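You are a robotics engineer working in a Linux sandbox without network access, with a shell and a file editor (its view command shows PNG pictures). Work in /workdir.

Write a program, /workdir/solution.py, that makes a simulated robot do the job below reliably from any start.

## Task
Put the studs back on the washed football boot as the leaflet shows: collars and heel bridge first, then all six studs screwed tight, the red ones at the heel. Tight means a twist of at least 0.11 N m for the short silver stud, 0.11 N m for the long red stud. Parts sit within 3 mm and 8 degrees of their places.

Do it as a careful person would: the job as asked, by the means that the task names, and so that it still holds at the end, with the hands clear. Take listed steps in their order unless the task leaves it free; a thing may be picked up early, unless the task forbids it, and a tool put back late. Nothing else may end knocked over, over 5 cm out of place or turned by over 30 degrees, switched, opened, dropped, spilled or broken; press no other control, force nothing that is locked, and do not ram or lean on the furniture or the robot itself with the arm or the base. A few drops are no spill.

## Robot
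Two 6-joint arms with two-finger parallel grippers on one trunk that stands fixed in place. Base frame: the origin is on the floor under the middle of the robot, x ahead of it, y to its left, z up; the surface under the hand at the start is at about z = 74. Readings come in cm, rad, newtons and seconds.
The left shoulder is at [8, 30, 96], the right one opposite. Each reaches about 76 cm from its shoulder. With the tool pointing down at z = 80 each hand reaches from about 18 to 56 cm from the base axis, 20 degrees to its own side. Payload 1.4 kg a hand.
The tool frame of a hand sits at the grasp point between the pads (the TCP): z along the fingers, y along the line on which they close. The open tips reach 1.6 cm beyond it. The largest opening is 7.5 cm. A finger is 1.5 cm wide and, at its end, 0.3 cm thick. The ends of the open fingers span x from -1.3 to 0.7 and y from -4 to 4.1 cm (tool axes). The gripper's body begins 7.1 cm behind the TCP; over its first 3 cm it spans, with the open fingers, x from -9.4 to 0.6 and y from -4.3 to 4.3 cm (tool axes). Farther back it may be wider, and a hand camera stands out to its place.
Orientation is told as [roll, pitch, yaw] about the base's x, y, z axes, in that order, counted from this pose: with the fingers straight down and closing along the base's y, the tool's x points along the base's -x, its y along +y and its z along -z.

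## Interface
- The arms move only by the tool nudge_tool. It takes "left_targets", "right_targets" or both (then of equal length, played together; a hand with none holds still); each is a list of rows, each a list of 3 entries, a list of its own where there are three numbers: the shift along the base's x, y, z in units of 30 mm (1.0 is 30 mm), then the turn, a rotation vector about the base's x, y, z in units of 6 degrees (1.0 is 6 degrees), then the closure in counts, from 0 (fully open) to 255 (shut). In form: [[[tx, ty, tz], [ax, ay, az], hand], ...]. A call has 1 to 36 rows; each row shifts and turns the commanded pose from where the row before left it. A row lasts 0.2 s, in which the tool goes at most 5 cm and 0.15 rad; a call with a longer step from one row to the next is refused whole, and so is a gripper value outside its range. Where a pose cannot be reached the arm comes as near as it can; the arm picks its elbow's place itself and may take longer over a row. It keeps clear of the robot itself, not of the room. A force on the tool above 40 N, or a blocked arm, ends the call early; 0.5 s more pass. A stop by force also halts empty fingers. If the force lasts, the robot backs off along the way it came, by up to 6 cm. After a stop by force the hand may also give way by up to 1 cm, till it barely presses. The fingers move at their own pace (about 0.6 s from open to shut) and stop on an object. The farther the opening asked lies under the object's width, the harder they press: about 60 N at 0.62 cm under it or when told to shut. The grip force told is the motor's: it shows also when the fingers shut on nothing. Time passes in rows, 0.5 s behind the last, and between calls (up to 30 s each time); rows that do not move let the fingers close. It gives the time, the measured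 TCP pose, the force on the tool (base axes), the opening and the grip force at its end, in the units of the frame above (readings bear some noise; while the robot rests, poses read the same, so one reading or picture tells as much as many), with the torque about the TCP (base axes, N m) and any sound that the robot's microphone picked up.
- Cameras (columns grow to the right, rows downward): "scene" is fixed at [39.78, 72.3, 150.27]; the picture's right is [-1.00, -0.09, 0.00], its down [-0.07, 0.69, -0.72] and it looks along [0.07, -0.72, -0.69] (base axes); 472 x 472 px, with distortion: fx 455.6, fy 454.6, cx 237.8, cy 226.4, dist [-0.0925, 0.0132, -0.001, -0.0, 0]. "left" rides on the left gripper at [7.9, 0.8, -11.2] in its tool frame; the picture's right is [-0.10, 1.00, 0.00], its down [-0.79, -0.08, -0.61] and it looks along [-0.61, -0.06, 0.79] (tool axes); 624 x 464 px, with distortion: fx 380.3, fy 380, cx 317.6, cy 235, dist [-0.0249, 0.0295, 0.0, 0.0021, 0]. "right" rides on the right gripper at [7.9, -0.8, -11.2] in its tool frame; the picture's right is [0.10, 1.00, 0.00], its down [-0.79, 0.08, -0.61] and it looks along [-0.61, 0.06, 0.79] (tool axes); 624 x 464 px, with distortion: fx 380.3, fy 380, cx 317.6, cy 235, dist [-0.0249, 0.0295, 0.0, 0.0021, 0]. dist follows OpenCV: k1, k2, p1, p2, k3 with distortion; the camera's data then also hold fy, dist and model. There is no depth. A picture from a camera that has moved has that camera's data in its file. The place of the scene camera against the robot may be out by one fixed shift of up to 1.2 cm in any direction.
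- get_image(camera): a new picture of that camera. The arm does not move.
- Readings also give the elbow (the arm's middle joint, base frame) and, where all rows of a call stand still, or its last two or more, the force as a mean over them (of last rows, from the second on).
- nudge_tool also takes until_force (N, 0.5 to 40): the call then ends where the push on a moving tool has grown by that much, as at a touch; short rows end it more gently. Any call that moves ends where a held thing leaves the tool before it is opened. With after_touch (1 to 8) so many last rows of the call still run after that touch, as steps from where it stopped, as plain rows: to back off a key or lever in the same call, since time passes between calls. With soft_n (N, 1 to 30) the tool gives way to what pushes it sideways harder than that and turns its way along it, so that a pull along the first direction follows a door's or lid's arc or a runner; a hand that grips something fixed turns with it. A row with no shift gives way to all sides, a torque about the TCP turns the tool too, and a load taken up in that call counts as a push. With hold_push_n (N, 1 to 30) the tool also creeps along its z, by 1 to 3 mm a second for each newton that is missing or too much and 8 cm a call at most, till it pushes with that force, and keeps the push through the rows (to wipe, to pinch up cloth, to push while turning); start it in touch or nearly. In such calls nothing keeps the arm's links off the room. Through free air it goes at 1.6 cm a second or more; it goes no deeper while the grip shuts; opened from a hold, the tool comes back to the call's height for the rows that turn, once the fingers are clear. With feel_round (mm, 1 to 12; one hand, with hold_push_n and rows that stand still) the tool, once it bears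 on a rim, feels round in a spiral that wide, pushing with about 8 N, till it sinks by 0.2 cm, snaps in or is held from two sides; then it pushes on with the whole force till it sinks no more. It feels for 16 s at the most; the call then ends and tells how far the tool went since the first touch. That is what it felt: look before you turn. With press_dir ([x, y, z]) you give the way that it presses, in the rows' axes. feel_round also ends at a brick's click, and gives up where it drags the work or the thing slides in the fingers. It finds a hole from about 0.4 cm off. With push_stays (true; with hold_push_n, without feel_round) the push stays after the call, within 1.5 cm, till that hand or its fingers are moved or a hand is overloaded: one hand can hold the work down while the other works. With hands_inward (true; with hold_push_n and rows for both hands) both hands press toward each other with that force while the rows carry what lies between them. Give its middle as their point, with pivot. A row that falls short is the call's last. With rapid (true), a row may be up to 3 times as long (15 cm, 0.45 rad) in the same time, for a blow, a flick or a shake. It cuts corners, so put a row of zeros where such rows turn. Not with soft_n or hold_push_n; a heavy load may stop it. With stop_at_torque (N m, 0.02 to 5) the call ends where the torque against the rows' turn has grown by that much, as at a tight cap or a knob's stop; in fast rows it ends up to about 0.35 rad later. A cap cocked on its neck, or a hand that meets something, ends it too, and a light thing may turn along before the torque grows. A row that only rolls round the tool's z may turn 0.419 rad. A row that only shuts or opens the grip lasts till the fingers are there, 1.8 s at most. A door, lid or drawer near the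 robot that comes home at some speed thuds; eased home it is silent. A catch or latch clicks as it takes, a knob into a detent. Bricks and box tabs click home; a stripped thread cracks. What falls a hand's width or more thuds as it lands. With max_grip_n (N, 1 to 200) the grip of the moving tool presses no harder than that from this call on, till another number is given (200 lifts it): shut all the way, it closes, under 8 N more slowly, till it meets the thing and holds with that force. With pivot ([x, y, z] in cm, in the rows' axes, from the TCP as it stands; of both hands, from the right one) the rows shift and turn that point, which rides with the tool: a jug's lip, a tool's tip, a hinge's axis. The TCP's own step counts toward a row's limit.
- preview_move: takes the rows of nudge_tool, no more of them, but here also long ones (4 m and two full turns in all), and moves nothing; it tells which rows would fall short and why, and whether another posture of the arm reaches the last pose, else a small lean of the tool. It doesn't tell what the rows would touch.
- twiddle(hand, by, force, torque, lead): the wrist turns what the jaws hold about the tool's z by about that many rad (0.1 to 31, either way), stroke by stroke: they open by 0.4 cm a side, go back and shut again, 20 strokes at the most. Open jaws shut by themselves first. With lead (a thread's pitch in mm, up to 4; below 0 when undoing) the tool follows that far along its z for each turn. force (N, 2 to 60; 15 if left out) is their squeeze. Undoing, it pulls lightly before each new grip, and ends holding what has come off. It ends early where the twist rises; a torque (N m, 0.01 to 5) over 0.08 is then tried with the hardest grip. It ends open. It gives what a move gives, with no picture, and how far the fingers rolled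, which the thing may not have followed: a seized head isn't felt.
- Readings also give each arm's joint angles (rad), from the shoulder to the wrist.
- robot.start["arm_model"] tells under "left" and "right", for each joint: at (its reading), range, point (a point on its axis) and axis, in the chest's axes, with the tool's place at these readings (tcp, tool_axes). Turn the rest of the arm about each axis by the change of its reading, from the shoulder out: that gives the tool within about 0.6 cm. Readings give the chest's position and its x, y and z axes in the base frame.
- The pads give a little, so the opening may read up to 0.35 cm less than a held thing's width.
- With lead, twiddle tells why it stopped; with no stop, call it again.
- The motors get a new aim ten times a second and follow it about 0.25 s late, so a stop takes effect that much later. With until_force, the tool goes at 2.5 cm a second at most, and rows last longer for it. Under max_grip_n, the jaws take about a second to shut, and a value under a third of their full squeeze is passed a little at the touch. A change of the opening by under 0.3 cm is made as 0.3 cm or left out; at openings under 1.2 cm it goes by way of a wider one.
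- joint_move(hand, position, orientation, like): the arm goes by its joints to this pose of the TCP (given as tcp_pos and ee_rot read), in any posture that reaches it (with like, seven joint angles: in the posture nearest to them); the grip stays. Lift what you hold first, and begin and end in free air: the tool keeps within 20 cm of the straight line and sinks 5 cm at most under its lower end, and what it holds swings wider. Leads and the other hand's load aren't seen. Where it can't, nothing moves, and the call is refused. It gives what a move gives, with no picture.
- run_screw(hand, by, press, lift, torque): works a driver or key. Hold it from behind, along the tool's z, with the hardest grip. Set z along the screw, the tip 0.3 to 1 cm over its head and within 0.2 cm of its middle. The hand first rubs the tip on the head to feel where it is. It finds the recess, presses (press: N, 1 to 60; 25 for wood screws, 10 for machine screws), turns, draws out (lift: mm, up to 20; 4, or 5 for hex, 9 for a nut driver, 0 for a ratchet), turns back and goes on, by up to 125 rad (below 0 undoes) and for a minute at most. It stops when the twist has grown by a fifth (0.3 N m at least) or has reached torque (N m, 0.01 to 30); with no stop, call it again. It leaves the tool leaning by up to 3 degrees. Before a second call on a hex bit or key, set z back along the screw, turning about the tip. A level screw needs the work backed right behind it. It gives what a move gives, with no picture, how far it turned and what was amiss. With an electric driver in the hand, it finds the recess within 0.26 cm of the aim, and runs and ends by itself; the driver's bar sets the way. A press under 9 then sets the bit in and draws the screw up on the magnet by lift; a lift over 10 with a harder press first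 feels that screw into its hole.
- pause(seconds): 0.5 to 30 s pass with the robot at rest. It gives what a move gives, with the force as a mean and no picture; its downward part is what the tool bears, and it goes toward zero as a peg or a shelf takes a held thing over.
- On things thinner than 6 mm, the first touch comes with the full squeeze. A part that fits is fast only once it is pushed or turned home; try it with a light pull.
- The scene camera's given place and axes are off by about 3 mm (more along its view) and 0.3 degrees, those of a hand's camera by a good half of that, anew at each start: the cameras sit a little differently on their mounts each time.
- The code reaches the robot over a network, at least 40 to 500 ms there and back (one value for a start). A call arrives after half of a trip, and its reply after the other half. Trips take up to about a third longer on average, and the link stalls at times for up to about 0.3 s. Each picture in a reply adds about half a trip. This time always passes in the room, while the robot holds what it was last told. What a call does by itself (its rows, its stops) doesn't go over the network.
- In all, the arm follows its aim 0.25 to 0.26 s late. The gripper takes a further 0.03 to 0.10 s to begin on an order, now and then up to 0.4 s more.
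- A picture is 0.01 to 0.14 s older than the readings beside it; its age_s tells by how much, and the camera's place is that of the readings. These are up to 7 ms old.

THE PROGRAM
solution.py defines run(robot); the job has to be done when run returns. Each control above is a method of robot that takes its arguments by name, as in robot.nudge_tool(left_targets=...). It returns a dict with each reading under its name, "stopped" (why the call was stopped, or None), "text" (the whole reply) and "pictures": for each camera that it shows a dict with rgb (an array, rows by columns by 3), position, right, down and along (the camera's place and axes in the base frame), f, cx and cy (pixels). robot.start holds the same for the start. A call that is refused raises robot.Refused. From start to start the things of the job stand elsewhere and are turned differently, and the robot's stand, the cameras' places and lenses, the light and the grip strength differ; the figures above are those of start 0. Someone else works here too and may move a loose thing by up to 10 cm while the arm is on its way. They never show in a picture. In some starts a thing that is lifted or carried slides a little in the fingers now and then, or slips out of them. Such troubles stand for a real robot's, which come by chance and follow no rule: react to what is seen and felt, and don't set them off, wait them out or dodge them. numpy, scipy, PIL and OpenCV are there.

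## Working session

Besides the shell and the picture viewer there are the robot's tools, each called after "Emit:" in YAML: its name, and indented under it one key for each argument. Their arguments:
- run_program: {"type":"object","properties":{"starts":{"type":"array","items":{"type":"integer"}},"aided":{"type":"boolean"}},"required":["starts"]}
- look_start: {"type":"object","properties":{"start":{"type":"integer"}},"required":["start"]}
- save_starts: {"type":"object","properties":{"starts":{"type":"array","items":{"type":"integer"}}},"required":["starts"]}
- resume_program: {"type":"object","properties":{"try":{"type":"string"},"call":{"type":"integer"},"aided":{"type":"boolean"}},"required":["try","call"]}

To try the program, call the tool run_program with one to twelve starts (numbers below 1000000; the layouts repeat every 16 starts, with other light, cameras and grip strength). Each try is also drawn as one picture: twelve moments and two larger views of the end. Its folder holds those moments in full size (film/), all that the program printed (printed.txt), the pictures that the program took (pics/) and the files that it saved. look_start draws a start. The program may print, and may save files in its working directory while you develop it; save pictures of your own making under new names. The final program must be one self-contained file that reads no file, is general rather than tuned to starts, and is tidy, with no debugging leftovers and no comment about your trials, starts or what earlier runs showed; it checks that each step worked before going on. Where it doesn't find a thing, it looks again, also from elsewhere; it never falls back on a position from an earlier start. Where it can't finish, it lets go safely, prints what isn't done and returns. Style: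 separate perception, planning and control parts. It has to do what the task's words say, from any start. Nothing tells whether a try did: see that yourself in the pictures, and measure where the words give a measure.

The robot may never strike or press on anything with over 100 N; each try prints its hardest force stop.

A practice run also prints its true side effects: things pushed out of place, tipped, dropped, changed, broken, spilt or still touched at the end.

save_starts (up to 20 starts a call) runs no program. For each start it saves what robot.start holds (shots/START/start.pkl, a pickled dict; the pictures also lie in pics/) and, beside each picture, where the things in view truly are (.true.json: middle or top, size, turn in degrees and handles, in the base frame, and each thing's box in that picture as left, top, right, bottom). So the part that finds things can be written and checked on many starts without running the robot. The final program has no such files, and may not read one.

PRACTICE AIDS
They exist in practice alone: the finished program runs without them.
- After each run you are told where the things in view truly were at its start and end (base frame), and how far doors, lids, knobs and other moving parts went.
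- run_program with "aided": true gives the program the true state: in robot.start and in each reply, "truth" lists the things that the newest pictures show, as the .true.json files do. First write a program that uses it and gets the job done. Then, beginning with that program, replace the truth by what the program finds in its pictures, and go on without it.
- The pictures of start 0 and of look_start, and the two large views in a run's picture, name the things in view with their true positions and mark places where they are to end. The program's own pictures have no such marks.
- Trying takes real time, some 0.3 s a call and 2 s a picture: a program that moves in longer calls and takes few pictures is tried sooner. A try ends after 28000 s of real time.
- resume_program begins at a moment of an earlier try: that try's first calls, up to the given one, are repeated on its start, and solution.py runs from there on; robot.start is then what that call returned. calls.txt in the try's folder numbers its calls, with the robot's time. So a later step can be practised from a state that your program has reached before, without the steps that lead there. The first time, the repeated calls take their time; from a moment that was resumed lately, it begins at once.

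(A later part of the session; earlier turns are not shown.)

```bash
cd /workdir; cat src/a_geometry.py src/b_models.py
```

```text
import contextlib
import itertools
import re
from collections import Counter, namedtuple

import cv2
import numpy as np
from scipy import ndimage
from scipy.linalg import block_diag
from scipy.signal import find_peaks
from scipy.spatial import ConvexHull

# =============================================================================
# Geometry and kinematics (cm, rad)
# =============================================================================

UP = np.array([0.0, 0.0, 1.0])
DEG = np.pi / 180
SIDES = ("left", "right")
TOOL_DOWN = np.diag([-1.0, 1.0, -1.0])


def rot_x(a):
    c, s = np.cos(a), np.sin(a)
    return np.array([[1, 0, 0], [0, c, -s], [0, s, c]])


def rot_y(a):
    c, s = np.cos(a), np.sin(a)
    return np.array([[c, 0, s], [0, 1, 0], [-s, 0, c]])


def rot_z(a):
    c, s = np.cos(a), np.sin(a)
    return np.array([[c, -s, 0], [s, c, 0], [0, 0, 1]])


def rot_exp(vector):
    return cv2.Rodrigues(np.asarray(vector, float))[0]


def rot_log(R):
    w = np.array([R[2, 1] - R[1, 2], R[0, 2] - R[2, 0], R[1, 0] - R[0, 1]]) / 2
    sine, cosine = np.linalg.norm(w), (np.trace(R) - 1) / 2
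    if sine < 1e-6 and cosine < 0:
        return cv2.Rodrigues(R)[0].ravel()
    return w * np.arctan2(sine, cosine) / max(sine, 1e-12)


def wrap(angle, period=2 * np.pi):
    return (angle + period / 2) % period - period / 2


def heading(angle):
    return np.array([np.cos(angle), np.sin(angle), 0.0])


def bearing(vector):
    return np.arctan2(vector[1], vector[0])


def level_gap(a, b):
    return np.hypot(a[0] - b[0], a[1] - b[1])


class Pose:
    """A rigid placement: position p and rotation R."""

    def __init__(self, p=(0, 0, 0), R=None):
        self.p = np.array(p, float)
        self.R = np.eye(3) if R is None else R

    def __matmul__(self, other):
        return Pose(self.p + self.R @ other.p, self.R @ other.R)

    def inverse(self):
        return Pose(-self.R.T @ self.p, self.R.T)

    def apply(self, points):
        return np.asarray(points, float) @ self.R.T + self.p

    def local(self, points):
        return (np.asarray(points, float) - self.p) @ self.R

    def shifted(self, shift):
        return Pose(self.p + shift, self.R)

    def turned(self, R, about):
        return Pose(about + R @ (self.p - about), R @ self.R)

    def twisted(self, twist):
        return Pose(self.p + twist[:3], rot_exp(twist[3:]) @ self.R)

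    def twist_to(self, other):
        return np.r_[other.p - self.p, rot_log(other.R @ self.R.T)]


def tool_rotation(yaw, tilt, roll=0.0):
    """Fingers tilted forward from straight down, toward the bearing yaw."""
    return rot_z(yaw) @ rot_y(-tilt) @ rot_z(roll) @ TOOL_DOWN


def pinch(point, yaw, tilt):
    """The tool's pose with the fingers' ends on both sides of a point and no lower than it."""
    R = tool_rotation(yaw, tilt)
    corners = np.array([[0.6, 0, 1.56], [-0.37, 0, 1.56]]) @ R.T
    middle = R @ [0.11 + 0.37 * np.clip(tilt / (30 * DEG), -0.25, 1), 0, 1.56]
    return Pose(np.array(point, float) - [middle[0], middle[1], corners[:, 2].min()], R)


class Kinematics:
    """Closed-form model of one arm: swing, shoulder, elbow, wrist pitch, wrist yaw, roll."""

    SHOULDER_OUT, UPPER_ARM, WRIST_LINK = 2.0, 26.4, 7.4
    FOREARM = np.array([24.5, 0.0, 6.0])
    FLANGE = np.array([[0.0, 0, 1], [0, 1, 0], [-1, 0, 0]])
    WRIST_TO_TCP = np.array([4.4, 0.0, 16.635])
    LOW = np.array([-2.5, -1.5, 0.36, -1.51, -1.51, -2.03])
    HIGH = np.array([2.5, 2.03, 3.0, 1.51, 1.51, 2.03])

    def __init__(self, side):
        self.base = np.array([6.0, 30.0 if side == "left" else -30.0, 96.0])

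    def chain(self, q):
        """The tool's pose, and a point on each joint's axis with that axis."""
        R = rot_z(q[0])
        shoulder, across = self.base + R[:, 0] * self.SHOULDER_OUT, R[:, 1]
        R = R @ rot_y(q[1])
        elbow = shoulder + R[:, 2] * self.UPPER_ARM
        R = R @ rot_y(q[2] - np.pi / 2)
        wrist = elbow + R @ self.FOREARM
        R = R @ rot_y(q[3])
        hand, yaw_axis = wrist + R[:, 0] * self.WRIST_LINK, R[:, 2]
        R = R @ rot_z(q[4]) @ rot_x(q[5]) @ self.FLANGE
        points = np.array([self.base, shoulder, elbow, wrist, hand, hand])
        axes = np.array([UP, across, across, across, yaw_axis, R[:, 2]])
        return Pose(hand + R @ self.WRIST_TO_TCP, R), points, axes

    def forward(self, q):
        return self.chain(q)[0]

    def solve(self, pose, least_bend=0.0):
        """Joint angles for a pose; beyond reach, those of the arm stretched toward it."""
        hand = pose.p - pose.R @ self.WRIST_TO_TCP - self.base
        swing = bearing(hand)
        M = rot_z(-swing) @ pose.R @ self.FLANGE.T
        pitch = np.arctan2(-M[2, 0], M[0, 0])
        out = np.hypot(*hand[:2]) - self.SHOULDER_OUT - self.WRIST_LINK * np.cos(pitch)
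        rise = hand[2] + self.WRIST_LINK * np.sin(pitch)
        a, b = self.UPPER_ARM, np.linalg.norm(self.FOREARM)
        bend = np.arccos(np.clip((out**2 + rise**2 - a * a - b * b) / (2 * a * b), -1, np.cos(least_bend)))
        shoulder = np.arctan2(out, rise) - np.arctan2(b * np.sin(bend), a + b * np.cos(bend))
        elbow = bend + np.arctan2(self.FOREARM[2], self.FOREARM[0])
        return np.array([swing, shoulder, elbow, pitch - shoulder - elbow + np.pi / 2,
                         np.arcsin(np.clip(M[1, 0], -1, 1)), np.arctan2(-M[1, 2], M[1, 1])])

    def attainable(self, pose):
        """The pose itself, or one that is drawn in and turned as far as the reach and the joints' ranges ask."""
        for _ in range(4):
            q = self.solve(pose, least_bend=0.27)
            kept = np.clip(q, self.LOW + 0.01, self.HIGH - 0.01)
            if np.array_equal(q, kept):
                break
            pose = Pose(pose.p, self.forward(kept).R)
        return self.forward(kept)

    def spare_reach(self, q):
        bend = q[2] - np.arctan2(self.FOREARM[2], self.FOREARM[0])
        return (self.UPPER_ARM + np.linalg.norm(self.FOREARM)) * (1 - np.cos(bend / 2))

    def ease(self, q):
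        """1 or more well inside the joints' ranges and the reach, below 0 outside."""
        return min(np.min(q - self.LOW) / 0.2, np.min(self.HIGH - q) / 0.2, (self.spare_reach(q) - 0.4) / 1.8)

    def links(self, q):
        """Spheres (x, y, z, radius) that fill the arm from the shoulder to the wrist."""
        _, points, axes = self.chain(q)
        centres = np.vstack([np.linspace(points[1], points[2], 6), np.linspace(points[2], points[3], 7)[1:],
                             points[4], points[4] + 4.5 * axes[4]])
        return np.c_[centres, [4.0] * 12 + [3.4] * 2]

    def error_basis(self, q):
        """Tool twists for joint offsets, a skewed gripper mount and sag, in units of their spread."""
        tool, points, axes = self.chain(q)
        joints = np.c_[np.cross(axes, tool.p - points), axes].T
        mount = np.kron(np.eye(2), tool.R)
        weight_at = points[5] + 7 * tool.R[:, 2]
        load = np.sum(axes * np.cross(weight_at - points, -UP), axis=1) / 30
        return np.c_[joints * [0.02, 0.015, 0.02, 0.04, 0.04, 0.04],
                     mount * [0.5, 0.5, 0.5, 0.04, 0.04, 0.04],
                     (joints * load)[:, 1:5] * [0.015, 0.02, 0.04, 0.04],
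                     np.eye(6) * [0.3, 0.3, 0.3, 0.006, 0.006, 0.006]]


ARMS = {side: Kinematics(side) for side in SIDES}

# =============================================================================
# Shapes of the things and of the hand
# =============================================================================

TABLE_Z = 74.0
SEAT_HEIGHT = 15.3              # the pads on the sole, above the table
COLLAR_HEIGHT = 1.0
BLOCK_HEIGHT = 2.0
SHANK_LENGTH = 1.1
HEX_HEIGHT = 0.72
SOCKETS = np.array([[2.0, 0, 0], [-2.0, 0, 0], [2.9, -12.8, 0], [-3.3, -12.8, 0],
                    [2.5, -18.8, 0], [-1.9, -18.8, 0]])
BLOCK_HOLES = np.array([[x, y, BLOCK_HEIGHT] for x in (-4.5, 0, 4.5) for y in (2.3, -2.3)])
FINGER_END = np.array([0.3, 0.0, 1.56])


def lathe(*profile, sides=32, at=(0, 0)):
    """Points of a body of revolution, from (radius, height) pairs."""
    angles = np.arange(sides) * 2 * np.pi / sides
    return np.vstack([np.c_[at[0] + r * np.cos(angles), at[1] + r * np.sin(angles), np.full(sides, z)]
                      for r, z in profile])


def box(xs, ys, zs):
    return np.array(list(itertools.product(xs, ys, zs)), float)


class Shape:
    """A union of convex pieces, with marks on its surface; hue names the colour by which it is told."""

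    def __init__(self, hue, *pieces, marks=()):
        self.hue, self.pieces, self.marks = hue, pieces, marks
        self.faces = [np.unique(ConvexHull(piece).equations.round(4), axis=0) for piece in pieces]
        points = np.vstack(pieces)
        self.middle = (points.min(0) + points.max(0)) / 2
        self.radius = np.linalg.norm(points - self.middle, axis=1).max()

    def blocks(self, eye, points, grow, skip=None):
        """Which of the points are hidden from the eye (both in the shape's own frame)."""
        hidden = np.zeros(len(points), bool)
        for k, faces in enumerate(self.faces):
            start = faces[:, :3] @ eye + faces[:, 3] - grow
            slope = (points - eye) @ faces[:, :3].T
            t = -start / np.where(np.abs(slope) < 1e-9, 1e-9, slope)
            enter = np.where(slope < 0, t, 0).max(axis=1)
            leave = np.where(slope >= 0, t, 1).min(axis=1)
            hidden |= (enter < leave) if skip is None else (enter < leave) & (skip != k)
        return hidden

    def distance(self, points):
        """A lower bound on each point's distance from the shape."""
        return np.min([(points @ f[:, :3].T + f[:, 3]).max(axis=1) for f in self.faces], axis=0)


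FINGER_TIP = np.vstack([box((-0.37, 0.6), (0, 0.29), (1.56,)), box((-1.4, 0.6), (0, 0.52), (0.5,))])
FINGER_BLADE = np.vstack([box((-1.4, 0.6), (0, 0.6), (0.6,)), box((-4.2, 0.6), (0, 1.7), (-2.5,)),
                          box((-8.5, 0.6), (0, 2.6), (-5.6, -6.8))])
FINGERS = [(sign, Shape(hue, piece * [1, sign, 1]))
           for hue, piece in (("dark", FINGER_TIP), (None, FINGER_BLADE)) for sign in (1, -1)]
PALM = Shape(None, box((-9.4, 0.6), (-5.0, 5.0), (-5.5, -10.0)))


def gripper_parts(width):
    return [(shape, Pose([0, sign * width / 2, 0])) for sign, shape in FINGERS] + [(PALM, Pose())]


def hand_spheres(width):
    """Spheres (x, y, z, radius) in tool axes that fill fingers, palm, wrist and camera."""
    finger = np.array([[0.1, 0.15, 1.0, 0.3], [-0.4, 0.3, -0.3, 0.7], [-0.5, 0.8, -2.5, 1.0], [-3.0, 0.8, -2.6, 1.0],
                       [-0.7, 1.3, -5.6, 1.3], [-4.0, 1.3, -5.6, 1.3], [-7.2, 1.3, -6.0, 1.3], [-8.7, 0.6, -6.3, 0.7],
                       [-8.7, 2.1, -6.3, 0.7]]) + [0, width / 2, 0, 0]
    body = [[x, y, -8.5, 2.0] for x in (-7.4, -4.4, -1.4) for y in (-2.8, 2.8)] + [[-4.4, 0, -12.5, 3.2]]
    body += [[-8.5, y, -7.6, 1.0] for y in (-3.7, -1.3, 1.3, 3.7)]
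    camera = [[2.0, 0, -12.5, 0.8], [5.0, 0, -12.5, 0.8], [8.5, 0.8, -12.0, 1.4], [8.5, -0.8, -12.0, 1.4]]
    return np.vstack([finger, finger * [1, -1, 1, 1], body, camera])


def slab(low, high, *discs):
    return np.vstack([lathe((r, low), (r, high), sides=12, at=(x, y)) for x, y, r in discs])


BOSS = Shape("brass", lathe((0.46, 0.4), (0.36, 0.5)))
COLLAR = Shape("yellow", lathe((1.01, 0), (1.06, 0.06), (1.06, 0.8), (0.83, COLLAR_HEIGHT)))
RING = Shape("white", lathe((1.02, 0), (1.06, 0.05), (1.06, 0.8), (0.87, COLLAR_HEIGHT)),
             marks=[lathe(circle) for circle in ((1.06, 0.8), (0.87, COLLAR_HEIGHT), (0.43, COLLAR_HEIGHT))])
BAR = Shape(None, box((-1, 1), (-0.6, 0.6), (0, 0.85)))
RED_HEAD = Shape("red", lathe((0.75, 0), (0.75, HEX_HEIGHT), (0.45, 1.65), (0.35, 1.7), sides=16))
SILVER_HEAD = Shape(None, lathe((0.7, 0), (0.7, HEX_HEIGHT), (0.3, 1.2), sides=16))
SHANK = lathe((0.23, 0), (0.23, 0.08 - SHANK_LENGTH), (0.17, 0.02 - SHANK_LENGTH), sides=12)
SILVER_CAP = lathe((0.7, HEX_HEIGHT), (0.55, 1.04), (0.25, 1.26), sides=12)
RED_CAP = lathe((0.63, HEX_HEIGHT), (0.45, 1.65), (0.35, 1.7), sides=12)
WHOLE_SILVER_STUD = Shape("white", SHANK, lathe((0.74, 0), (0.74, HEX_HEIGHT), sides=16), SILVER_CAP, marks=[lathe((0.74, 0))])
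STUD_FACETS = {kind: [ConvexHull(piece) for piece in (SHANK, lathe((0.76, 0), (0.76, HEX_HEIGHT), sides=6), cap)]
               for kind, cap in (("silver stud", SILVER_CAP), ("red stud", RED_CAP))}
HEX_MIDDLE = HEX_HEIGHT / 2 * UP
BLOCK = Shape("wood", slab(0, BLOCK_HEIGHT, *[(x, y, 0.4) for x in (-6.1, 6.1) for y in (-3.8, 3.8)]))
BOOT = Shape(None,
             np.vstack([slab(-2.2, -0.3, (0, 0.3, 3.9), (-0.2, -13, 5.0), (0.3, -19.7, 4.2)),
                        slab(-8.6, -8.5, (0, 0.4, 3.4), (0, -5, 3.0)), slab(-5.1, -5, (0, -19, 2.8))]),
             box((-5.5, 5.5), (3.2, -21.4), (-SEAT_HEIGHT, 1.2 - SEAT_HEIGHT)),
             lathe((3.0, -14.3), (1.5, -8), sides=8, at=(0, -2)), lathe((1.3, -14.3), (1.3, -4), sides=8, at=(0, -18.7)))
BOOT_MIDDLE = np.array([0.0, -9.5, 0.0])
LEAFLET = Shape(None, np.array([[x, y, z] for x, z in ((0, 0), (15.3, 26.5), (19.3, 0)) for y in (-21.0, 21.0)]))
PAGE_SHADES = np.array([[int(shade) for shade in row] for row in """
    878777788777788788899  878777788778888878899  799997898568998789978  868999999999999999999
    722348979999989998999  733336555699879866679  865346444477555655557  899986444477455555556
    888887666788655666568  689858779999988788889  899887333557999999999  888888322323575555469
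    887788323323653222227  865567433333874334459  754446876434889999999  765556777777778888888
    """.split()], float).ravel()
PAGE_POINTS = np.array([[15.3 * up, y, 26.5 * up] for up in np.arange(15.5, 0, -1) / 16 for y in range(20, -21, -2)])
PLATFORM = Shape(None, box((-12, 17), (-42, 42), (83, 87.5)), box((-12, -2), (-5, 5), (87, 150)))
SHAPES = {"collar": [(COLLAR, Pose())], "silver stud": [(SILVER_HEAD, Pose())], "red stud": [(RED_HEAD, Pose())],
          "bridge": [(RING, Pose([2, 0, 0])), (RING, Pose([-2, 0, 0])), (BAR, Pose())]}
HELD_SHAPES = {**SHAPES, "silver stud": [(WHOLE_SILVER_STUD, Pose())]}


def resting(kind, place, yaw):
    """The pose of a part that rests on the table; a stud lies on its side with its head toward the yaw."""
    ground = Pose([*place[:2], TABLE_Z], rot_z(yaw))
    return ground @ Pose([-HEX_HEIGHT / 2, 0, 0.67], rot_y(np.pi / 2)) if kind in STUD_FACETS else ground
```

```bash
cd /workdir; cat src/c_vision.py src/d_belief.py
```

```text
# =============================================================================
# Perception: pictures
# =============================================================================

class Picture:
    """One picture with its lens, and colour maps made from it on demand."""

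    def __init__(self, data):
        self.focal = np.array([data["f"], data.get("fy", data["f"])], float)
        self.centre = np.array([data["cx"], data["cy"]], float)
        self.dist = np.array(data.get("dist", np.zeros(5)), float)
        u, _, v = np.linalg.svd(np.array([data["right"], data["down"], data["along"]], float).T)
        self.told = Pose(data["position"], u @ v)
        rgb = np.asarray(data["rgb"], np.float32)[..., :3]
        self.size = np.array(rgb.shape[1::-1])
        grey = rgb.mean(axis=2)
        mid = (grey > 45) & (grey < 215)
        cast = np.median(rgb[mid] / grey[mid, None], axis=0) if mid.any() else np.ones(3, np.float32)
        self.rgb = cv2.GaussianBlur(rgb / cast, (0, 0), 0.6)
        self.grey = self.rgb.mean(axis=2)
        self.maps = {}

    def project(self, camera, points):
        """Pixels of world points; those behind or far beside the camera land far outside."""
        q = camera.local(np.atleast_2d(points))
        xy = q[:, :2] / np.maximum(q[:, 2:], 1e-3)
        xy[q[:, 2] < 0.5] = 9.0
        x, y = np.clip(xy, -1.5, 1.5).T
        k1, k2, p1, p2, k3 = self.dist
        rr = np.minimum(x * x + y * y, 2.0)
        gain = 1 + rr * (k1 + rr * (k2 + rr * k3))
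        bent = xy * gain[:, None] + np.c_[2 * p1 * x * y + p2 * (rr + 2 * x * x),
                                          p1 * (rr + 2 * y * y) + 2 * p2 * x * y]
        return bent * self.focal + self.centre

    def pixel_rate(self, camera, points):
        """Change of each point's pixel with its world position (n x 2 x 3)."""
        here = self.project(camera, points)
        return np.stack([(self.project(camera, points + step) - here) / 1e-3
                         for step in 1e-3 * np.eye(3)], axis=2)

    def rays(self, camera, pixels):
        lens = np.array([[self.focal[0], 0, self.centre[0]], [0, self.focal[1], self.centre[1]], [0, 0, 1]])
        xy = cv2.undistortPoints(np.array(pixels, float).reshape(-1, 1, 2), lens, self.dist).reshape(-1, 2)
        rays = np.c_[xy, np.ones(len(xy))] @ camera.R.T
        return rays / np.linalg.norm(rays, axis=1, keepdims=True)

    def on_level(self, camera, pixels, z):
        rays = self.rays(camera, pixels)
        return camera.p + rays * ((z - camera.p[2]) / np.minimum(rays[:, 2:], -1e-3))

    def contains(self, pixels, border=4):
        return np.all((pixels >= border) & (pixels < self.size - border), axis=1)

    def colour(self, hue):
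        """Two maps of a hue: one that drops by about 1 across its outline, one linear in light."""
        if hue not in self.maps:
            r, g, b = np.moveaxis(self.rgb, 2, 0)
            if hue == "yellow":
                maps = np.clip(((g - b) / (g + 20) - 0.06) / 0.14, 0, 1), g - b
            elif hue == "brass":
                maps = np.log(np.maximum(r - b, 0) + 25) / 0.8, r - 0.9 * b
            elif hue == "red":
                maps = np.clip(((r - g) / (r + 20) - 0.3) / 0.2, 0, 1), r - 1.3 * g
            elif hue == "wood":
                maps = np.clip(((r - b) / (r + 20) - 0.12) / 0.18, 0, 1), r - b
            elif hue == "white":
                maps = np.log(self.grey + 20) / 0.2, self.grey
            else:
                maps = -np.log(self.grey + 20) / 0.3, -self.grey
            self.maps[hue] = maps
        return self.maps[hue]


def sample(image, pixels):
    flat = np.asarray(pixels, float).reshape(-1, 2)
    values = ndimage.map_coordinates(image, flat.T[::-1], order=1, mode="nearest")
    return values.reshape(np.shape(pixels)[:-1])


def peak(scores):
    """The place of a map's highest score, counted from the map's middle, and that score."""
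    v, u = np.unravel_index(scores.argmax(), scores.shape)
    return np.array([u, v], float) - len(scores) // 2, float(scores[v, u])


class Outline:
    """Points along the visible silhouette and marks of a shape, with their pixels and outward normals."""

    def __init__(self, picture, camera, shape, pose, covers=()):
        points, normals, owners = [np.zeros((0, 3))], [np.zeros((0, 2))], [np.zeros(0)]
        for k, piece in enumerate((*shape.pieces, *shape.marks)):
            if camera.local(pose.apply(piece))[:, 2].min() < 1.5:
                continue
            pixels = picture.project(camera, pose.apply(piece))
            ring = cv2.convexHull(pixels.astype(np.float32), returnPoints=False).ravel()
            after = np.roll(ring, -1)
            edges = pixels[after] - pixels[ring]
            lengths = np.linalg.norm(edges, axis=1) + 1e-9
            ends = np.cumsum(lengths)
            n = int(np.clip(ends[-1] / 2.5, 12, 32 + ends[-1] / 40))
            along = (np.arange(n) + 0.5) / n * ends[-1]
            i = np.searchsorted(ends, along)
            part = 1 - (ends[i] - along) / lengths[i]
            points.append(piece[ring[i]] + part[:, None] * (piece[after[i]] - piece[ring[i]]))
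            normals.append(edges[i, ::-1] * [1, -1] / lengths[i, None])
            owners.append(np.full(n, k))
        self.points, self.normals, owners = np.vstack(points), np.vstack(normals), np.concatenate(owners)
        eye = pose.local(camera.p)
        self.keep(~np.where(owners < len(shape.pieces), shape.blocks(eye, eye + 1.5 * (self.points - eye), 0.04, owners),
                            shape.blocks(eye, self.points, -0.03)))
        self.whole = max(len(self.points), 1)
        world = pose.apply(self.points)
        seen = picture.contains(picture.project(camera, world), 6)
        for cover, place in covers:
            seen &= ~cover.blocks(place.local(camera.p), place.local(world), 0.05)
        self.keep(seen)
        self.pixels = picture.project(camera, pose.apply(self.points))

    def keep(self, chosen):
        self.points, self.normals = self.points[chosen], self.normals[chosen]
        if hasattr(self, "pixels"):
            self.pixels = self.pixels[chosen]

    def matches(self, picture, hue, reach):
        """How many of the points lie on an edge of the hue, for each shift in the picture up to reach."""
        pad = reach + 4
        share = np.pad(picture.colour(hue)[0], pad, mode="edge")
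        total = np.zeros((2 * reach + 1,) * 2, np.float32)
        for pixel, normal in zip(self.pixels, self.normals):
            (u, v), (a, b) = (np.rint(pixel + side * normal).astype(int) + pad - reach for side in (-1.5, 2.5))
            drop = share[v:v + len(total), u:u + len(total)] - share[b:b + len(total), a:a + len(total)]
            total += np.clip(np.abs(drop) if hue == "white" else drop, -0.5, 1)
        return cv2.GaussianBlur(total, (0, 0), 1.0)

    def edges(self, picture, hue, reach):
        """How far out along each normal the true edge lies, and which edges are clear."""
        steps = np.arange(-reach - 3, reach + 3.01, 0.5)
        aside = self.normals[:, ::-1] * [1, -1]
        lines = self.pixels[:, None] + steps[:, None] * self.normals[:, None]
        share, strength = (np.mean([sample(image, lines + k * aside[:, None]) for k in (-1, 0, 1)], axis=0)
                           for image in picture.colour(hue))
        drop = ndimage.correlate1d(share, [0.25] * 4 + [0] + [-0.25] * 4, axis=1)
        sense = np.sign(drop) if hue == "white" else np.ones_like(drop)      # white may be lighter or darker
        drop = np.minimum(drop * sense, 1.0)
        rough = np.argmax(np.where(np.abs(steps) <= reach, drop - 0.03 * np.abs(steps), -9), axis=1)
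        fall = -np.gradient(strength, axis=1) * np.take_along_axis(sense, rough[:, None], axis=1)
        near = np.abs(steps - steps[rough, None] + 0.25) <= 2.3
        fall = np.maximum(fall, 0) * near
        fall = np.maximum(fall - 0.5 * fall.max(axis=1, keepdims=True), 0) + 1e-9 * near
        return fall @ steps / fall.sum(axis=1), drop[np.arange(len(rough)), rough] > 0.35

# =============================================================================
# Perception: one Kalman filter over the arms' errors and the places of things
# =============================================================================

Match = namedtuple("Match", "weight target rate shift")
MATCH_NOISE = np.eye(2) * 1.5**2


def carried(rate, lever):
    """Rate of a frame's twist, taken about a point that lies at lever from its origin."""
    return np.vstack([rate[:3] + np.cross(rate[3:].T, lever).T, rate[3:]])


class Belief:
    """Mean and covariance of all unknowns; each hand, camera and thing owns a slot in them."""

    def __init__(self):
        self.mean, self.cov = np.zeros(0), np.zeros((0, 0))

    @property
    def state(self):
        return self.mean.copy(), self.cov.copy()

    def restore(self, state):
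        self.mean, self.cov = state

    def new_slot(self, spread):
        first, count = len(self.mean), len(spread)
        self.mean, self.cov = np.pad(self.mean, (0, count)), np.pad(self.cov, (0, count))
        slot = slice(first, first + count)
        self.loosen(slot, spread)
        return slot

    def rate(self, slot, columns):
        rate = np.zeros((len(columns), len(self.mean)))
        rate[:, slot] = columns
        return rate

    def loosen(self, slot, spread, *directions):
        rows = np.vstack([np.diag(spread), *directions])
        self.cov[slot, slot] += rows.T @ rows

    def fade(self, slot, kept):
        self.mean[slot] *= kept
        self.cov[slot] *= kept
        self.cov[:, slot] *= kept

    def derive(self, slot, rate):
        """Restart a slot at zero, as uncertain as the given function of all unknowns."""
        change = np.eye(len(self.mean))
        change[slot] = rate
        self.mean[slot] = 0
        self.cov = change @ self.cov @ change.T

    def correct(self, rate, miss, noise, prior=None):
        """Take in measurements that miss their prediction; with prior, as a step of an iteration."""
        mean, cov = prior or (self.mean, self.cov)
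        gain = np.linalg.solve(rate @ cov @ rate.T + noise, rate @ cov).T
        self.mean = mean + gain @ (miss + rate @ (self.mean - mean))
        cov = cov - gain @ rate @ cov
        self.cov = (cov + cov.T) / 2


class Hand:
    """Where a tool truly is: its reading, the arm's smooth error, the swing joint's play, and a drift."""

    DRIFT = np.array([0.06] * 3 + [0.004] * 3)
    PLAY = 0.0028

    def __init__(self, belief, side):
        self.belief, self.side, self.model = belief, side, ARMS[side]
        self.errors = belief.new_slot(np.ones(22))
        self.drift = belief.new_slot(self.DRIFT)
        self.reading = self.q = self.basis = self.force = self.torque = None
        self.width = self.grip_force = self.slack = 0.0

    def read(self, reply):
        roll, pitch, yaw = reply[self.side + "_ee_rot"]
        self.move_to(Pose(reply[self.side + "_tcp_pos"], rot_z(yaw) @ rot_y(pitch) @ rot_x(roll) @ TOOL_DOWN))
        self.width, self.grip_force = reply[self.side + "_gripper_width"], reply[self.side + "_grip_force"]
        self.force, self.torque = (np.array(reply[self.side + key], float) for key in ("_force", "_torque"))

    def move_to(self, reading):
        q = self.model.solve(reading)
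        if self.reading is not None:
            step = self.reading.twist_to(reading)
            moved = np.linalg.norm(step[:3]) + 10 * np.linalg.norm(step[3:])
            kept = np.exp(-(moved + 3 * min(moved, 0.4)) / 10)
            self.belief.fade(self.drift, kept)
            self.belief.loosen(self.drift, self.DRIFT * np.sqrt(1 - kept**2))
            self.slack = np.clip(self.slack - (q[0] - self.q[0]), -self.PLAY, self.PLAY)
        self.reading, self.q, self.basis = reading, q, self.model.error_basis(q)

    @property
    def pose(self):
        twist = self.basis @ self.belief.mean[self.errors] + self.belief.mean[self.drift]
        return self.reading.twisted(twist).turned(rot_z(self.slack), self.model.base)

    def rate(self):
        return self.belief.rate(self.errors, self.basis) + self.belief.rate(self.drift, np.eye(6))

    def reading_for(self, pose):
        """What the motors will read when the tool truly is at the pose, the play aside."""
        reading = pose
        for _ in range(3):
            error = self.model.error_basis(self.model.solve(reading)) @ self.belief.mean[self.errors]
            reading = pose.twisted(-error - self.belief.mean[self.drift])
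        return reading

    def joints_for(self, pose):
        return self.model.solve(self.reading_for(pose))

    def pose_at(self, q):
        return self.model.forward(q).twisted(self.model.error_basis(q) @ self.belief.mean[self.errors])

    def body(self, q, spheres):
        """The arm's spheres at these joint readings, after those that are given in tool axes."""
        return np.vstack([np.c_[self.pose_at(q).apply(spheres[:, :3]), spheres[:, 3]], self.model.links(q)])


class Thing:
    """A rigid body or camera that stands in the room or rides on a holder; parts are (shape, place) pairs."""

    def __init__(self, belief, pose, spread, parts=(), holder=None):
        self.belief, self.nominal, self.parts, self.holder = belief, pose, parts, holder
        self.slot = belief.new_slot(spread)

    @property
    def local(self):
        return self.nominal.twisted(self.belief.mean[self.slot])

    @property
    def pose(self):
        return self.holder.pose @ self.local if self.holder else self.local

    def rate(self):
        if not self.holder:
            return self.belief.rate(self.slot, np.eye(6))
        base = self.holder.pose
        return (self.belief.rate(self.slot, np.kron(np.eye(2), base.R))
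                + carried(self.holder.rate(), base.R @ self.local.p))

    def hand_to(self, holder):
        """From now on it rides on the holder, or stands in the room if that is None."""
        pose, rate = self.pose, self.rate()
        if holder:
            base = holder.pose
            rate = np.kron(np.eye(2), base.R.T) @ (rate - carried(holder.rate(), pose.p - base.p))
            pose = base.inverse() @ pose
        self.belief.derive(self.slot, rate)
        self.nominal, self.holder = pose, holder

    def put(self, pose, spread, holder=None):
        """Forget what was known and assume the pose, given in the holder's frame."""
        self.belief.fade(self.slot, 0.0)
        self.belief.loosen(self.slot, spread)
        self.nominal, self.holder = pose, holder

    def solids(self):
        pose = self.pose
        return [(shape, pose @ place) for shape, place in self.parts]


class View:
    """A picture from a known camera; fits the outlines of things to it and so corrects the belief."""

    def __init__(self, picture, camera, room, grippers, spheres):
        self.picture, self.camera, self.room, self.belief = picture, camera, room, camera.belief
        self.grippers, self.spheres = grippers, spheres

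    def free(self, covers):
        """A mask of the pixels that show neither the robot nor any of these things."""
        picture, camera = self.picture, self.camera.pose
        free = np.ones(picture.grey.shape, np.uint8)
        for shape, pose in [solid for thing in (*self.grippers, *covers) if thing for solid in thing.solids()]:
            for piece in shape.pieces:
                points = pose.apply(piece)
                points = points[camera.local(points)[:, 2] > 0.6]
                if len(points) > 2:
                    cv2.fillConvexPoly(free, cv2.convexHull(np.int32(np.rint(picture.project(camera, points)))), 0)
        for *centre, radius in self.spheres:
            depth = camera.local(centre)[2]
            if depth > 2 * radius:
                pixel = np.rint(picture.project(camera, centre)[0])
                cv2.circle(free, (int(pixel[0]), int(pixel[1])), int(picture.focal[0] * (radius + 1.5) / depth), 0, -1)
        return cv2.erode(free, np.ones((7, 7), np.uint8), borderValue=0)

    def outline(self, thing, part):
        shape, place = part
        covers = [solid for other in (*self.grippers, *self.room.things())
                  for solid, own in zip(other.solids(), other.parts) if (other, own) != (thing, part)]
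        outline = Outline(self.picture, self.camera.pose, shape, thing.pose @ place, covers)
        return outline if len(outline.points) >= np.clip(0.3 * outline.whole, 8, 13) else None

    def pixel_rate(self, thing, points):
        """Change of the pixels of a thing's world points with all unknowns (n x 2 x unknowns)."""
        camera = self.camera.pose
        rate = carried(thing.rate(), camera.p - thing.pose.p) - self.camera.rate()
        slope = self.picture.pixel_rate(camera, points)
        return np.concatenate([slope, np.cross((points - camera.p)[:, None], slope)], axis=2) @ rate

    def tie(self, thing, points, pixels, noise=2.0):
        """Correct the belief so that points of a thing fall on these pixels."""
        prior = self.belief.state
        for _ in range(3):
            world = thing.pose.apply(points)
            miss = (pixels - self.picture.project(self.camera.pose, world)).ravel()
            self.belief.correct(np.vstack(self.pixel_rate(thing, world)), miss, np.eye(len(miss)) * noise**2, prior)

    def candidates(self, targets):
        """The likeliest match of each target that shows within its uncertainty, the best first."""
        matches = []
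        for thing, part in targets:
            outline = self.outline(thing, part)
            if outline:
                rate = self.pixel_rate(thing, (thing.pose @ part[1]).apply([part[0].middle]))[0]
                doubt = rate @ self.belief.cov @ rate.T + MATCH_NOISE
                reach = int(min(3.5 * np.sqrt(doubt.max()), 45))
                shifts = np.mgrid[-reach:reach + 1, -reach:reach + 1][::-1]
                oddness = np.einsum("ivu,ij,jvu->vu", shifts, np.linalg.inv(doubt), shifts)
                shift, score = peak(outline.matches(self.picture, part[0].hue, reach) / len(outline.points) - 0.012 * oddness)
                if score > 0.37:
                    matches.append(Match(score * min(len(outline.points), 24), (thing, part), rate, shift))
        return sorted(matches, key=lambda match: -match.weight)

    def lock_on(self, targets):
        """Match one target after another, from the first match that explains most; gives those that were found."""
        prior, firsts = self.belief.state, self.candidates(targets)
        best = ([], prior)
        for k in range(min(len(firsts), 4)):
            self.belief.restore(prior)
            found, pending = [], firsts[k:] + firsts[:k]
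            while pending:
                found.append(pending[0])
                self.belief.correct(pending[0].rate, pending[0].shift, MATCH_NOISE)
                pending = self.candidates([match.target for match in pending[1:]])
            best = max(best, (found, self.belief.state), key=lambda chain: sum(match.weight for match in chain[0]))
            if len(found) == len(firsts):
                break
        self.belief.restore(best[1])
        return [match.target for match in best[0]]

    def edge_terms(self, thing, part, reach):
        outline = self.outline(thing, part)
        if not outline:
            return None
        miss, clear = outline.edges(self.picture, part[0].hue, reach)
        if clear.sum() < 6:
            return None
        points, normals, miss = outline.points[clear], outline.normals[clear], miss[clear]
        rate = np.einsum("ni,nij->nj", normals, self.pixel_rate(thing, (thing.pose @ part[1]).apply(points)))
        noise = np.diag(0.4**2 * (1 + (miss / (0.3 * reach))**2)) + 0.3**2 + 0.2**2 * normals @ normals.T
        return rate, miss, noise, np.sum(np.abs(miss) < 1.2) / len(clear)

    def agreement(self, thing):
        """The share of a thing's visible outline that lies where it is believed to."""
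        terms = [self.edge_terms(thing, part, 4) for part in thing.parts if part[0].hue]
        return max(term[3] if term else 0.0 for term in terms)

    def fit(self, *things):
        """Gives, for each thing, the shares of its parts' visible outlines that fit."""
        prior = self.belief.state
        found = self.lock_on([(thing, part) for thing in things for part in thing.parts if part[0].hue])
        for reach, least in ((4, 0), (3, 0), (2, 0.25), (2, 0.35)):
            terms = [(thing, *term) for thing, part in found for term in [self.edge_terms(thing, part, reach)]
                     if term and term[3] >= least]
            if not terms:
                self.belief.restore(prior)
                break
            _, rates, misses, noises, _ = zip(*terms)
            self.belief.correct(np.vstack(rates), np.concatenate(misses), block_diag(*noises), prior)
        return {thing: [term[4] for term in terms if term[0] is thing] for thing in things}

    def fit_widely(self, things, slot, *spreads):
        """Fit with more doubt about one slot; the result is kept, and True given, only where an outline fits well."""
        prior = self.belief.state
        self.belief.loosen(slot, *spreads)
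        good = any(share > 0.65 for shares in self.fit(*things).values() for share in shares)
        if not good:
            self.belief.restore(prior)
        return good
```

```bash
cd /workdir; cp -r src /tmp/src_031; cat src/[a-y]_*.py > solution.py; python -c "import solution" && echo ok; cat dev/build.sh; ls dev; cat dev/full.py; cat dev/harness.py
```

```text
ok
#!/bin/bash
cd /workdir; cat src/[a-y]_*.py dev/harness.py "dev/$1" > solution.py; python -c "import ast;ast.parse(open('/workdir/solution.py').read())"
_r.py
ba1.py
ba2.py
base0.py
build.sh
ck.py
common.py
ed.py
full.py
geo.py
harness.py
kin.py
lib1.py
mfit.py
mm.py
mont.py
pb.py
playback.py
playback2.py
replay.py
res.py
resume.sh
sock0.py
steps.py
t1.py
t10.py
t11.py
t12.py
t13.py
t14.py
t15.py
t16.py
t17.py
t18.py
t19.py
t2.py
t20.py
t21.py
t22.py
t23.py
t24.py
t25.py
t26.py
t27.py
t28.py
t29.py
t3.py
t30.py
t31.py
t32.py
t33.py
t34.py
t35.py
t36.py
t37.py
t38.py
t39.py
t4.py
t40.py
t41.py
t42.py
t43.py
t44.py
t45.py
t46.py
t47.py
t48.py
t49.py
t5.py
t50.py
t6.py
t7.py
t8.py
t9.py
tips.py
tips2.py
x1.py
x2.py
x3.py
x4.py
x5.py
x6.py
x7.py
x8.py
def main(robot):
    trace(2); job=Job(robot)
    try: job.work()
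    finally: checkpoint(job,'end')

# ---- development harness (not part of the final program) ----
import pickle as _pickle, traceback as _tb, sys as _sys, os as _os, time as _time
np.set_printoptions(precision=2, suppress=True, linewidth=200)
class Log:
    def __init__(s, robot):
        s.robot=robot; s.start=robot.start; s.Refused=robot.Refused; s.n=0; s.last=robot.start; s.npic=0
        s.log=[('start',{},s.strip(robot.start))]
    def strip(s,r):
        r=dict(r); r['pictures']={c:{k:v for k,v in p.items() if k!='rgb'} for c,p in (r.get('pictures') or {}).items()}; return r
    def __getattr__(s,name):
        f=getattr(s.robot,name)
        def call(**kw):
            r=f(**kw); s.log.append((name,kw,s.strip(r))); s.n+=1
            if 'left_tcp_pos' in r: s.last=r
            return r
        return call
    def note(s,name,**kw): s.log.append((name,kw,None))
    def save(s): _pickle.dump(s.log,open('log.pkl','wb'))
_R=None
_T=None
def say(*a):
    global _T
    _T=_T or open('trace.txt','w')
    print(_R.n if _R else '-',*a,file=_T,flush=True)
def show(arm,tag=''):
    h=arm.hand; e=arm.aim.twist_to(h.reading)
    say(tag,arm.side[0],'p',h.pose.p,'lag',e[:3],'F',h.force,'w',h.width)
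def run(robot):
    global _R
    _R=robot=Log(robot)
    try: main(robot)
    except Exception: _tb.print_exc(file=_sys.stdout)
    finally: robot.save(); say('END calls',robot.n); print('END calls',robot.n,'time',robot.last['time_s'],'cpu %.0f'%_time.process_time())
_NM={'collar':'collar','bridge':'bridge','red stud':'red','silver stud':'silver'}
def truth(name,near):
    for n,kw,r in _R.log[::-1]:
        if r and r.get('truth'):
            T=[t for t in r['truth'] if name in t['name'] and level_gap(t['centre'],near)<3]
            if T: t=min(T,key=lambda t:level_gap(t['centre'],near)); return (t['centre'],t['yaw'],t['tilt'])
class _Pick(_pickle.Pickler):
    def persistent_id(s,o):
        if isinstance(o,Log): return 'robot'
        if isinstance(o,type) and globals().get(o.__name__) is o: return 'g:'+o.__name__
        return _NAMES.get(id(o))
class _Unpick(_pickle.Unpickler):
    def persistent_load(s,k): return s.robot if k=='robot' else _OBJS[k] if k in _OBJS else globals().get(k[2:],SILVER_HEAD)
_OBJS={'o:'+k:v for k,v in list(globals().items()) if isinstance(v,Shape)}; _OBJS.update({'a:'+k:v for k,v in ARMS.items()}); _NAMES={id(v):k for k,v in _OBJS.items()}
def checkpoint(state,tag=''):
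    with open('ck_%d.pkl'%_R.n,'wb') as f: _Pick(f).dump(state)
    say('CHECKPOINT',tag,'t=%.0f'%_R.last['time_s'])
def restore(robot,run,n):
    run=run.replace('_','_start') if 'start' not in run else run
    import glob
    with open(glob.glob('/workdir/runs/%s*/ck_%d.pkl'%(run,n))[0],'rb') as f:
        u=_Unpick(f); u.robot=robot; robot.n=n; return u.load()
def _wrap(cls,name,before=None,after=None):
    f=getattr(cls,name)
    def g(*a,**k):
        if before: before(*a,**k)
        r=f(*a,**k)
        if after: after(r,*a,**k)
        return r
    setattr(cls,name,g)
def _tool(p): return '%s y%.0f t%.0f'%(p.p,(bearing(p.R[:,1])-np.pi/2)/DEG,np.arctan2(-p.R[2,0],-p.R[2,2])/DEG)
def _draw(v,things,tag):
    im=np.clip(v.picture.rgb,0,255).astype(np.uint8).copy()
    for t in things:
        for part in t.parts:
            if part[0].hue or isinstance(t,Part):
                o=v.outline(t,part)
                if o:
                    for u in o.pixels: im[int(round(u[1])),int(round(u[0]))]=(0,255,255)
    cv2.imwrite('fit_%04d.jpg'%_R.n,im[::-1,::-1,::-1] if v.camera.holder else im[...,::-1],[cv2.IMWRITE_JPEG_QUALITY,92])
_W=[]
def trace(level=1):
    _wrap(Job,'do',before=lambda j,step:checkpoint(j,str(step)))
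    _wrap(Job,'choose',after=lambda r,*a:r and say('choose %.2f'%r.score,r.arm.side,r.part.kind,r.part.pose.p,'grip',_tool(r.part.pose@r.grip.tool),'to',r.goal.p))
    _wrap(Mishap,'__init__',before=lambda m,*a:say('MISHAP',*a,' '.join(_W[-20:]),_W.clear() or ''))
    _wrap(Room,'study',after=lambda r,room,v:say('study',room.boot and room.boot.pose.p,'leaf %.2f'%room.leaflet_score,room.block and room.block.pose.p,[(p.kind[:3],*np.round(p.pose.p[:2]).astype(int).tolist()) for p in room.parts if p.holder is not room.boot]))
    _wrap(Arm,'lower',after=lambda r,arm,pose,*a,**k:show(arm,'lowered %s'%(np.array([arm.ahead,np.cross(UP,arm.ahead),UP])@(arm.hand.pose.p-pose.p))))
    _wrap(Fitter,'take',after=lambda r,f,arm,part,grip:say('took',arm.hand.width,part.local.p-grip.tool.inverse().p))
    _wrap(Planner,'sweep',after=lambda r,p,arm,*a:say('sweep',arm.side,'%.2f'%r[0],r[1] and np.degrees(r[1:])))
    _wrap(Wrench,'tighten',before=lambda w:_W.clear(),after=lambda r,w:say('tight',truth(_NM[w.part.kind],w.part.pose.p),'strokes',sum(x[0]=='|' for x in _W),' '.join(x.split()[1][1:] for x in _W if x[0]=='|'),'::',' '.join(_W[-22:]),_W.clear() or ''))
    _wrap(Wrench,'grip',after=lambda r,w:_W.append('|%d z%+.1f %.2f'%(_R.n,w.arm.hand.pose.p[2]-w.at(w.first).p[2],w.arm.hand.width)))
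    _wrap(Wrench,'arc',after=lambda r,w,*a:w.arm.closure==255 and _W.append('%.2f'%w.arm.hand.width))
    _wrap(Fitter,'start_stud',after=lambda r,f,arm,part,socket:say('started',truth(_NM[part.kind],part.pose.p)))
    _wrap(Fitter,'seat',after=lambda r,f,arm,part,place:say('seated',part.pose.p,truth(_NM[part.kind],part.pose.p)))
    _wrap(View,'fit',after=lambda r,v,*t:_draw(v,t,''))
    _wrap(Room,'refit',after=lambda r,room,v,part,*a:(not part.holder and 'stud' in part.kind and _draw(v,[part],''),say(' refit',r,part.kind,part.pose.p,'h%.0f'%(bearing(part.pose.R[:,1])/DEG-90))))
    if level>1:
        _wrap(View,'fit',after=lambda r,v,*t:say(' fit',' | '.join(' '.join('%s%.2f'%(getattr(k,'kind',k.parts[0][0].hue)[:2],x) for x in xs) for k,xs in r.items() if xs)))
        _wrap(View,'agreement',after=lambda r,v,t:say(' agree %.2f'%r))
        _wrap(Planner,'route',after=lambda r,p,arm,goal,s:say(' route',arm.side[0],r and len(r),_tool(goal)))
        _wrap(Arm,'shut',after=lambda r,arm,f:(f!=SCREW_FORCE or not 1.2<r<1.6) and show(arm,' shut'))
        _wrap(Arm,'play',after=lambda r,arm,*a,**k:(r or 'out of reach' in _R.last['text']) and show(arm,' STOP '+(r or 'out of reach')[:70]))
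```

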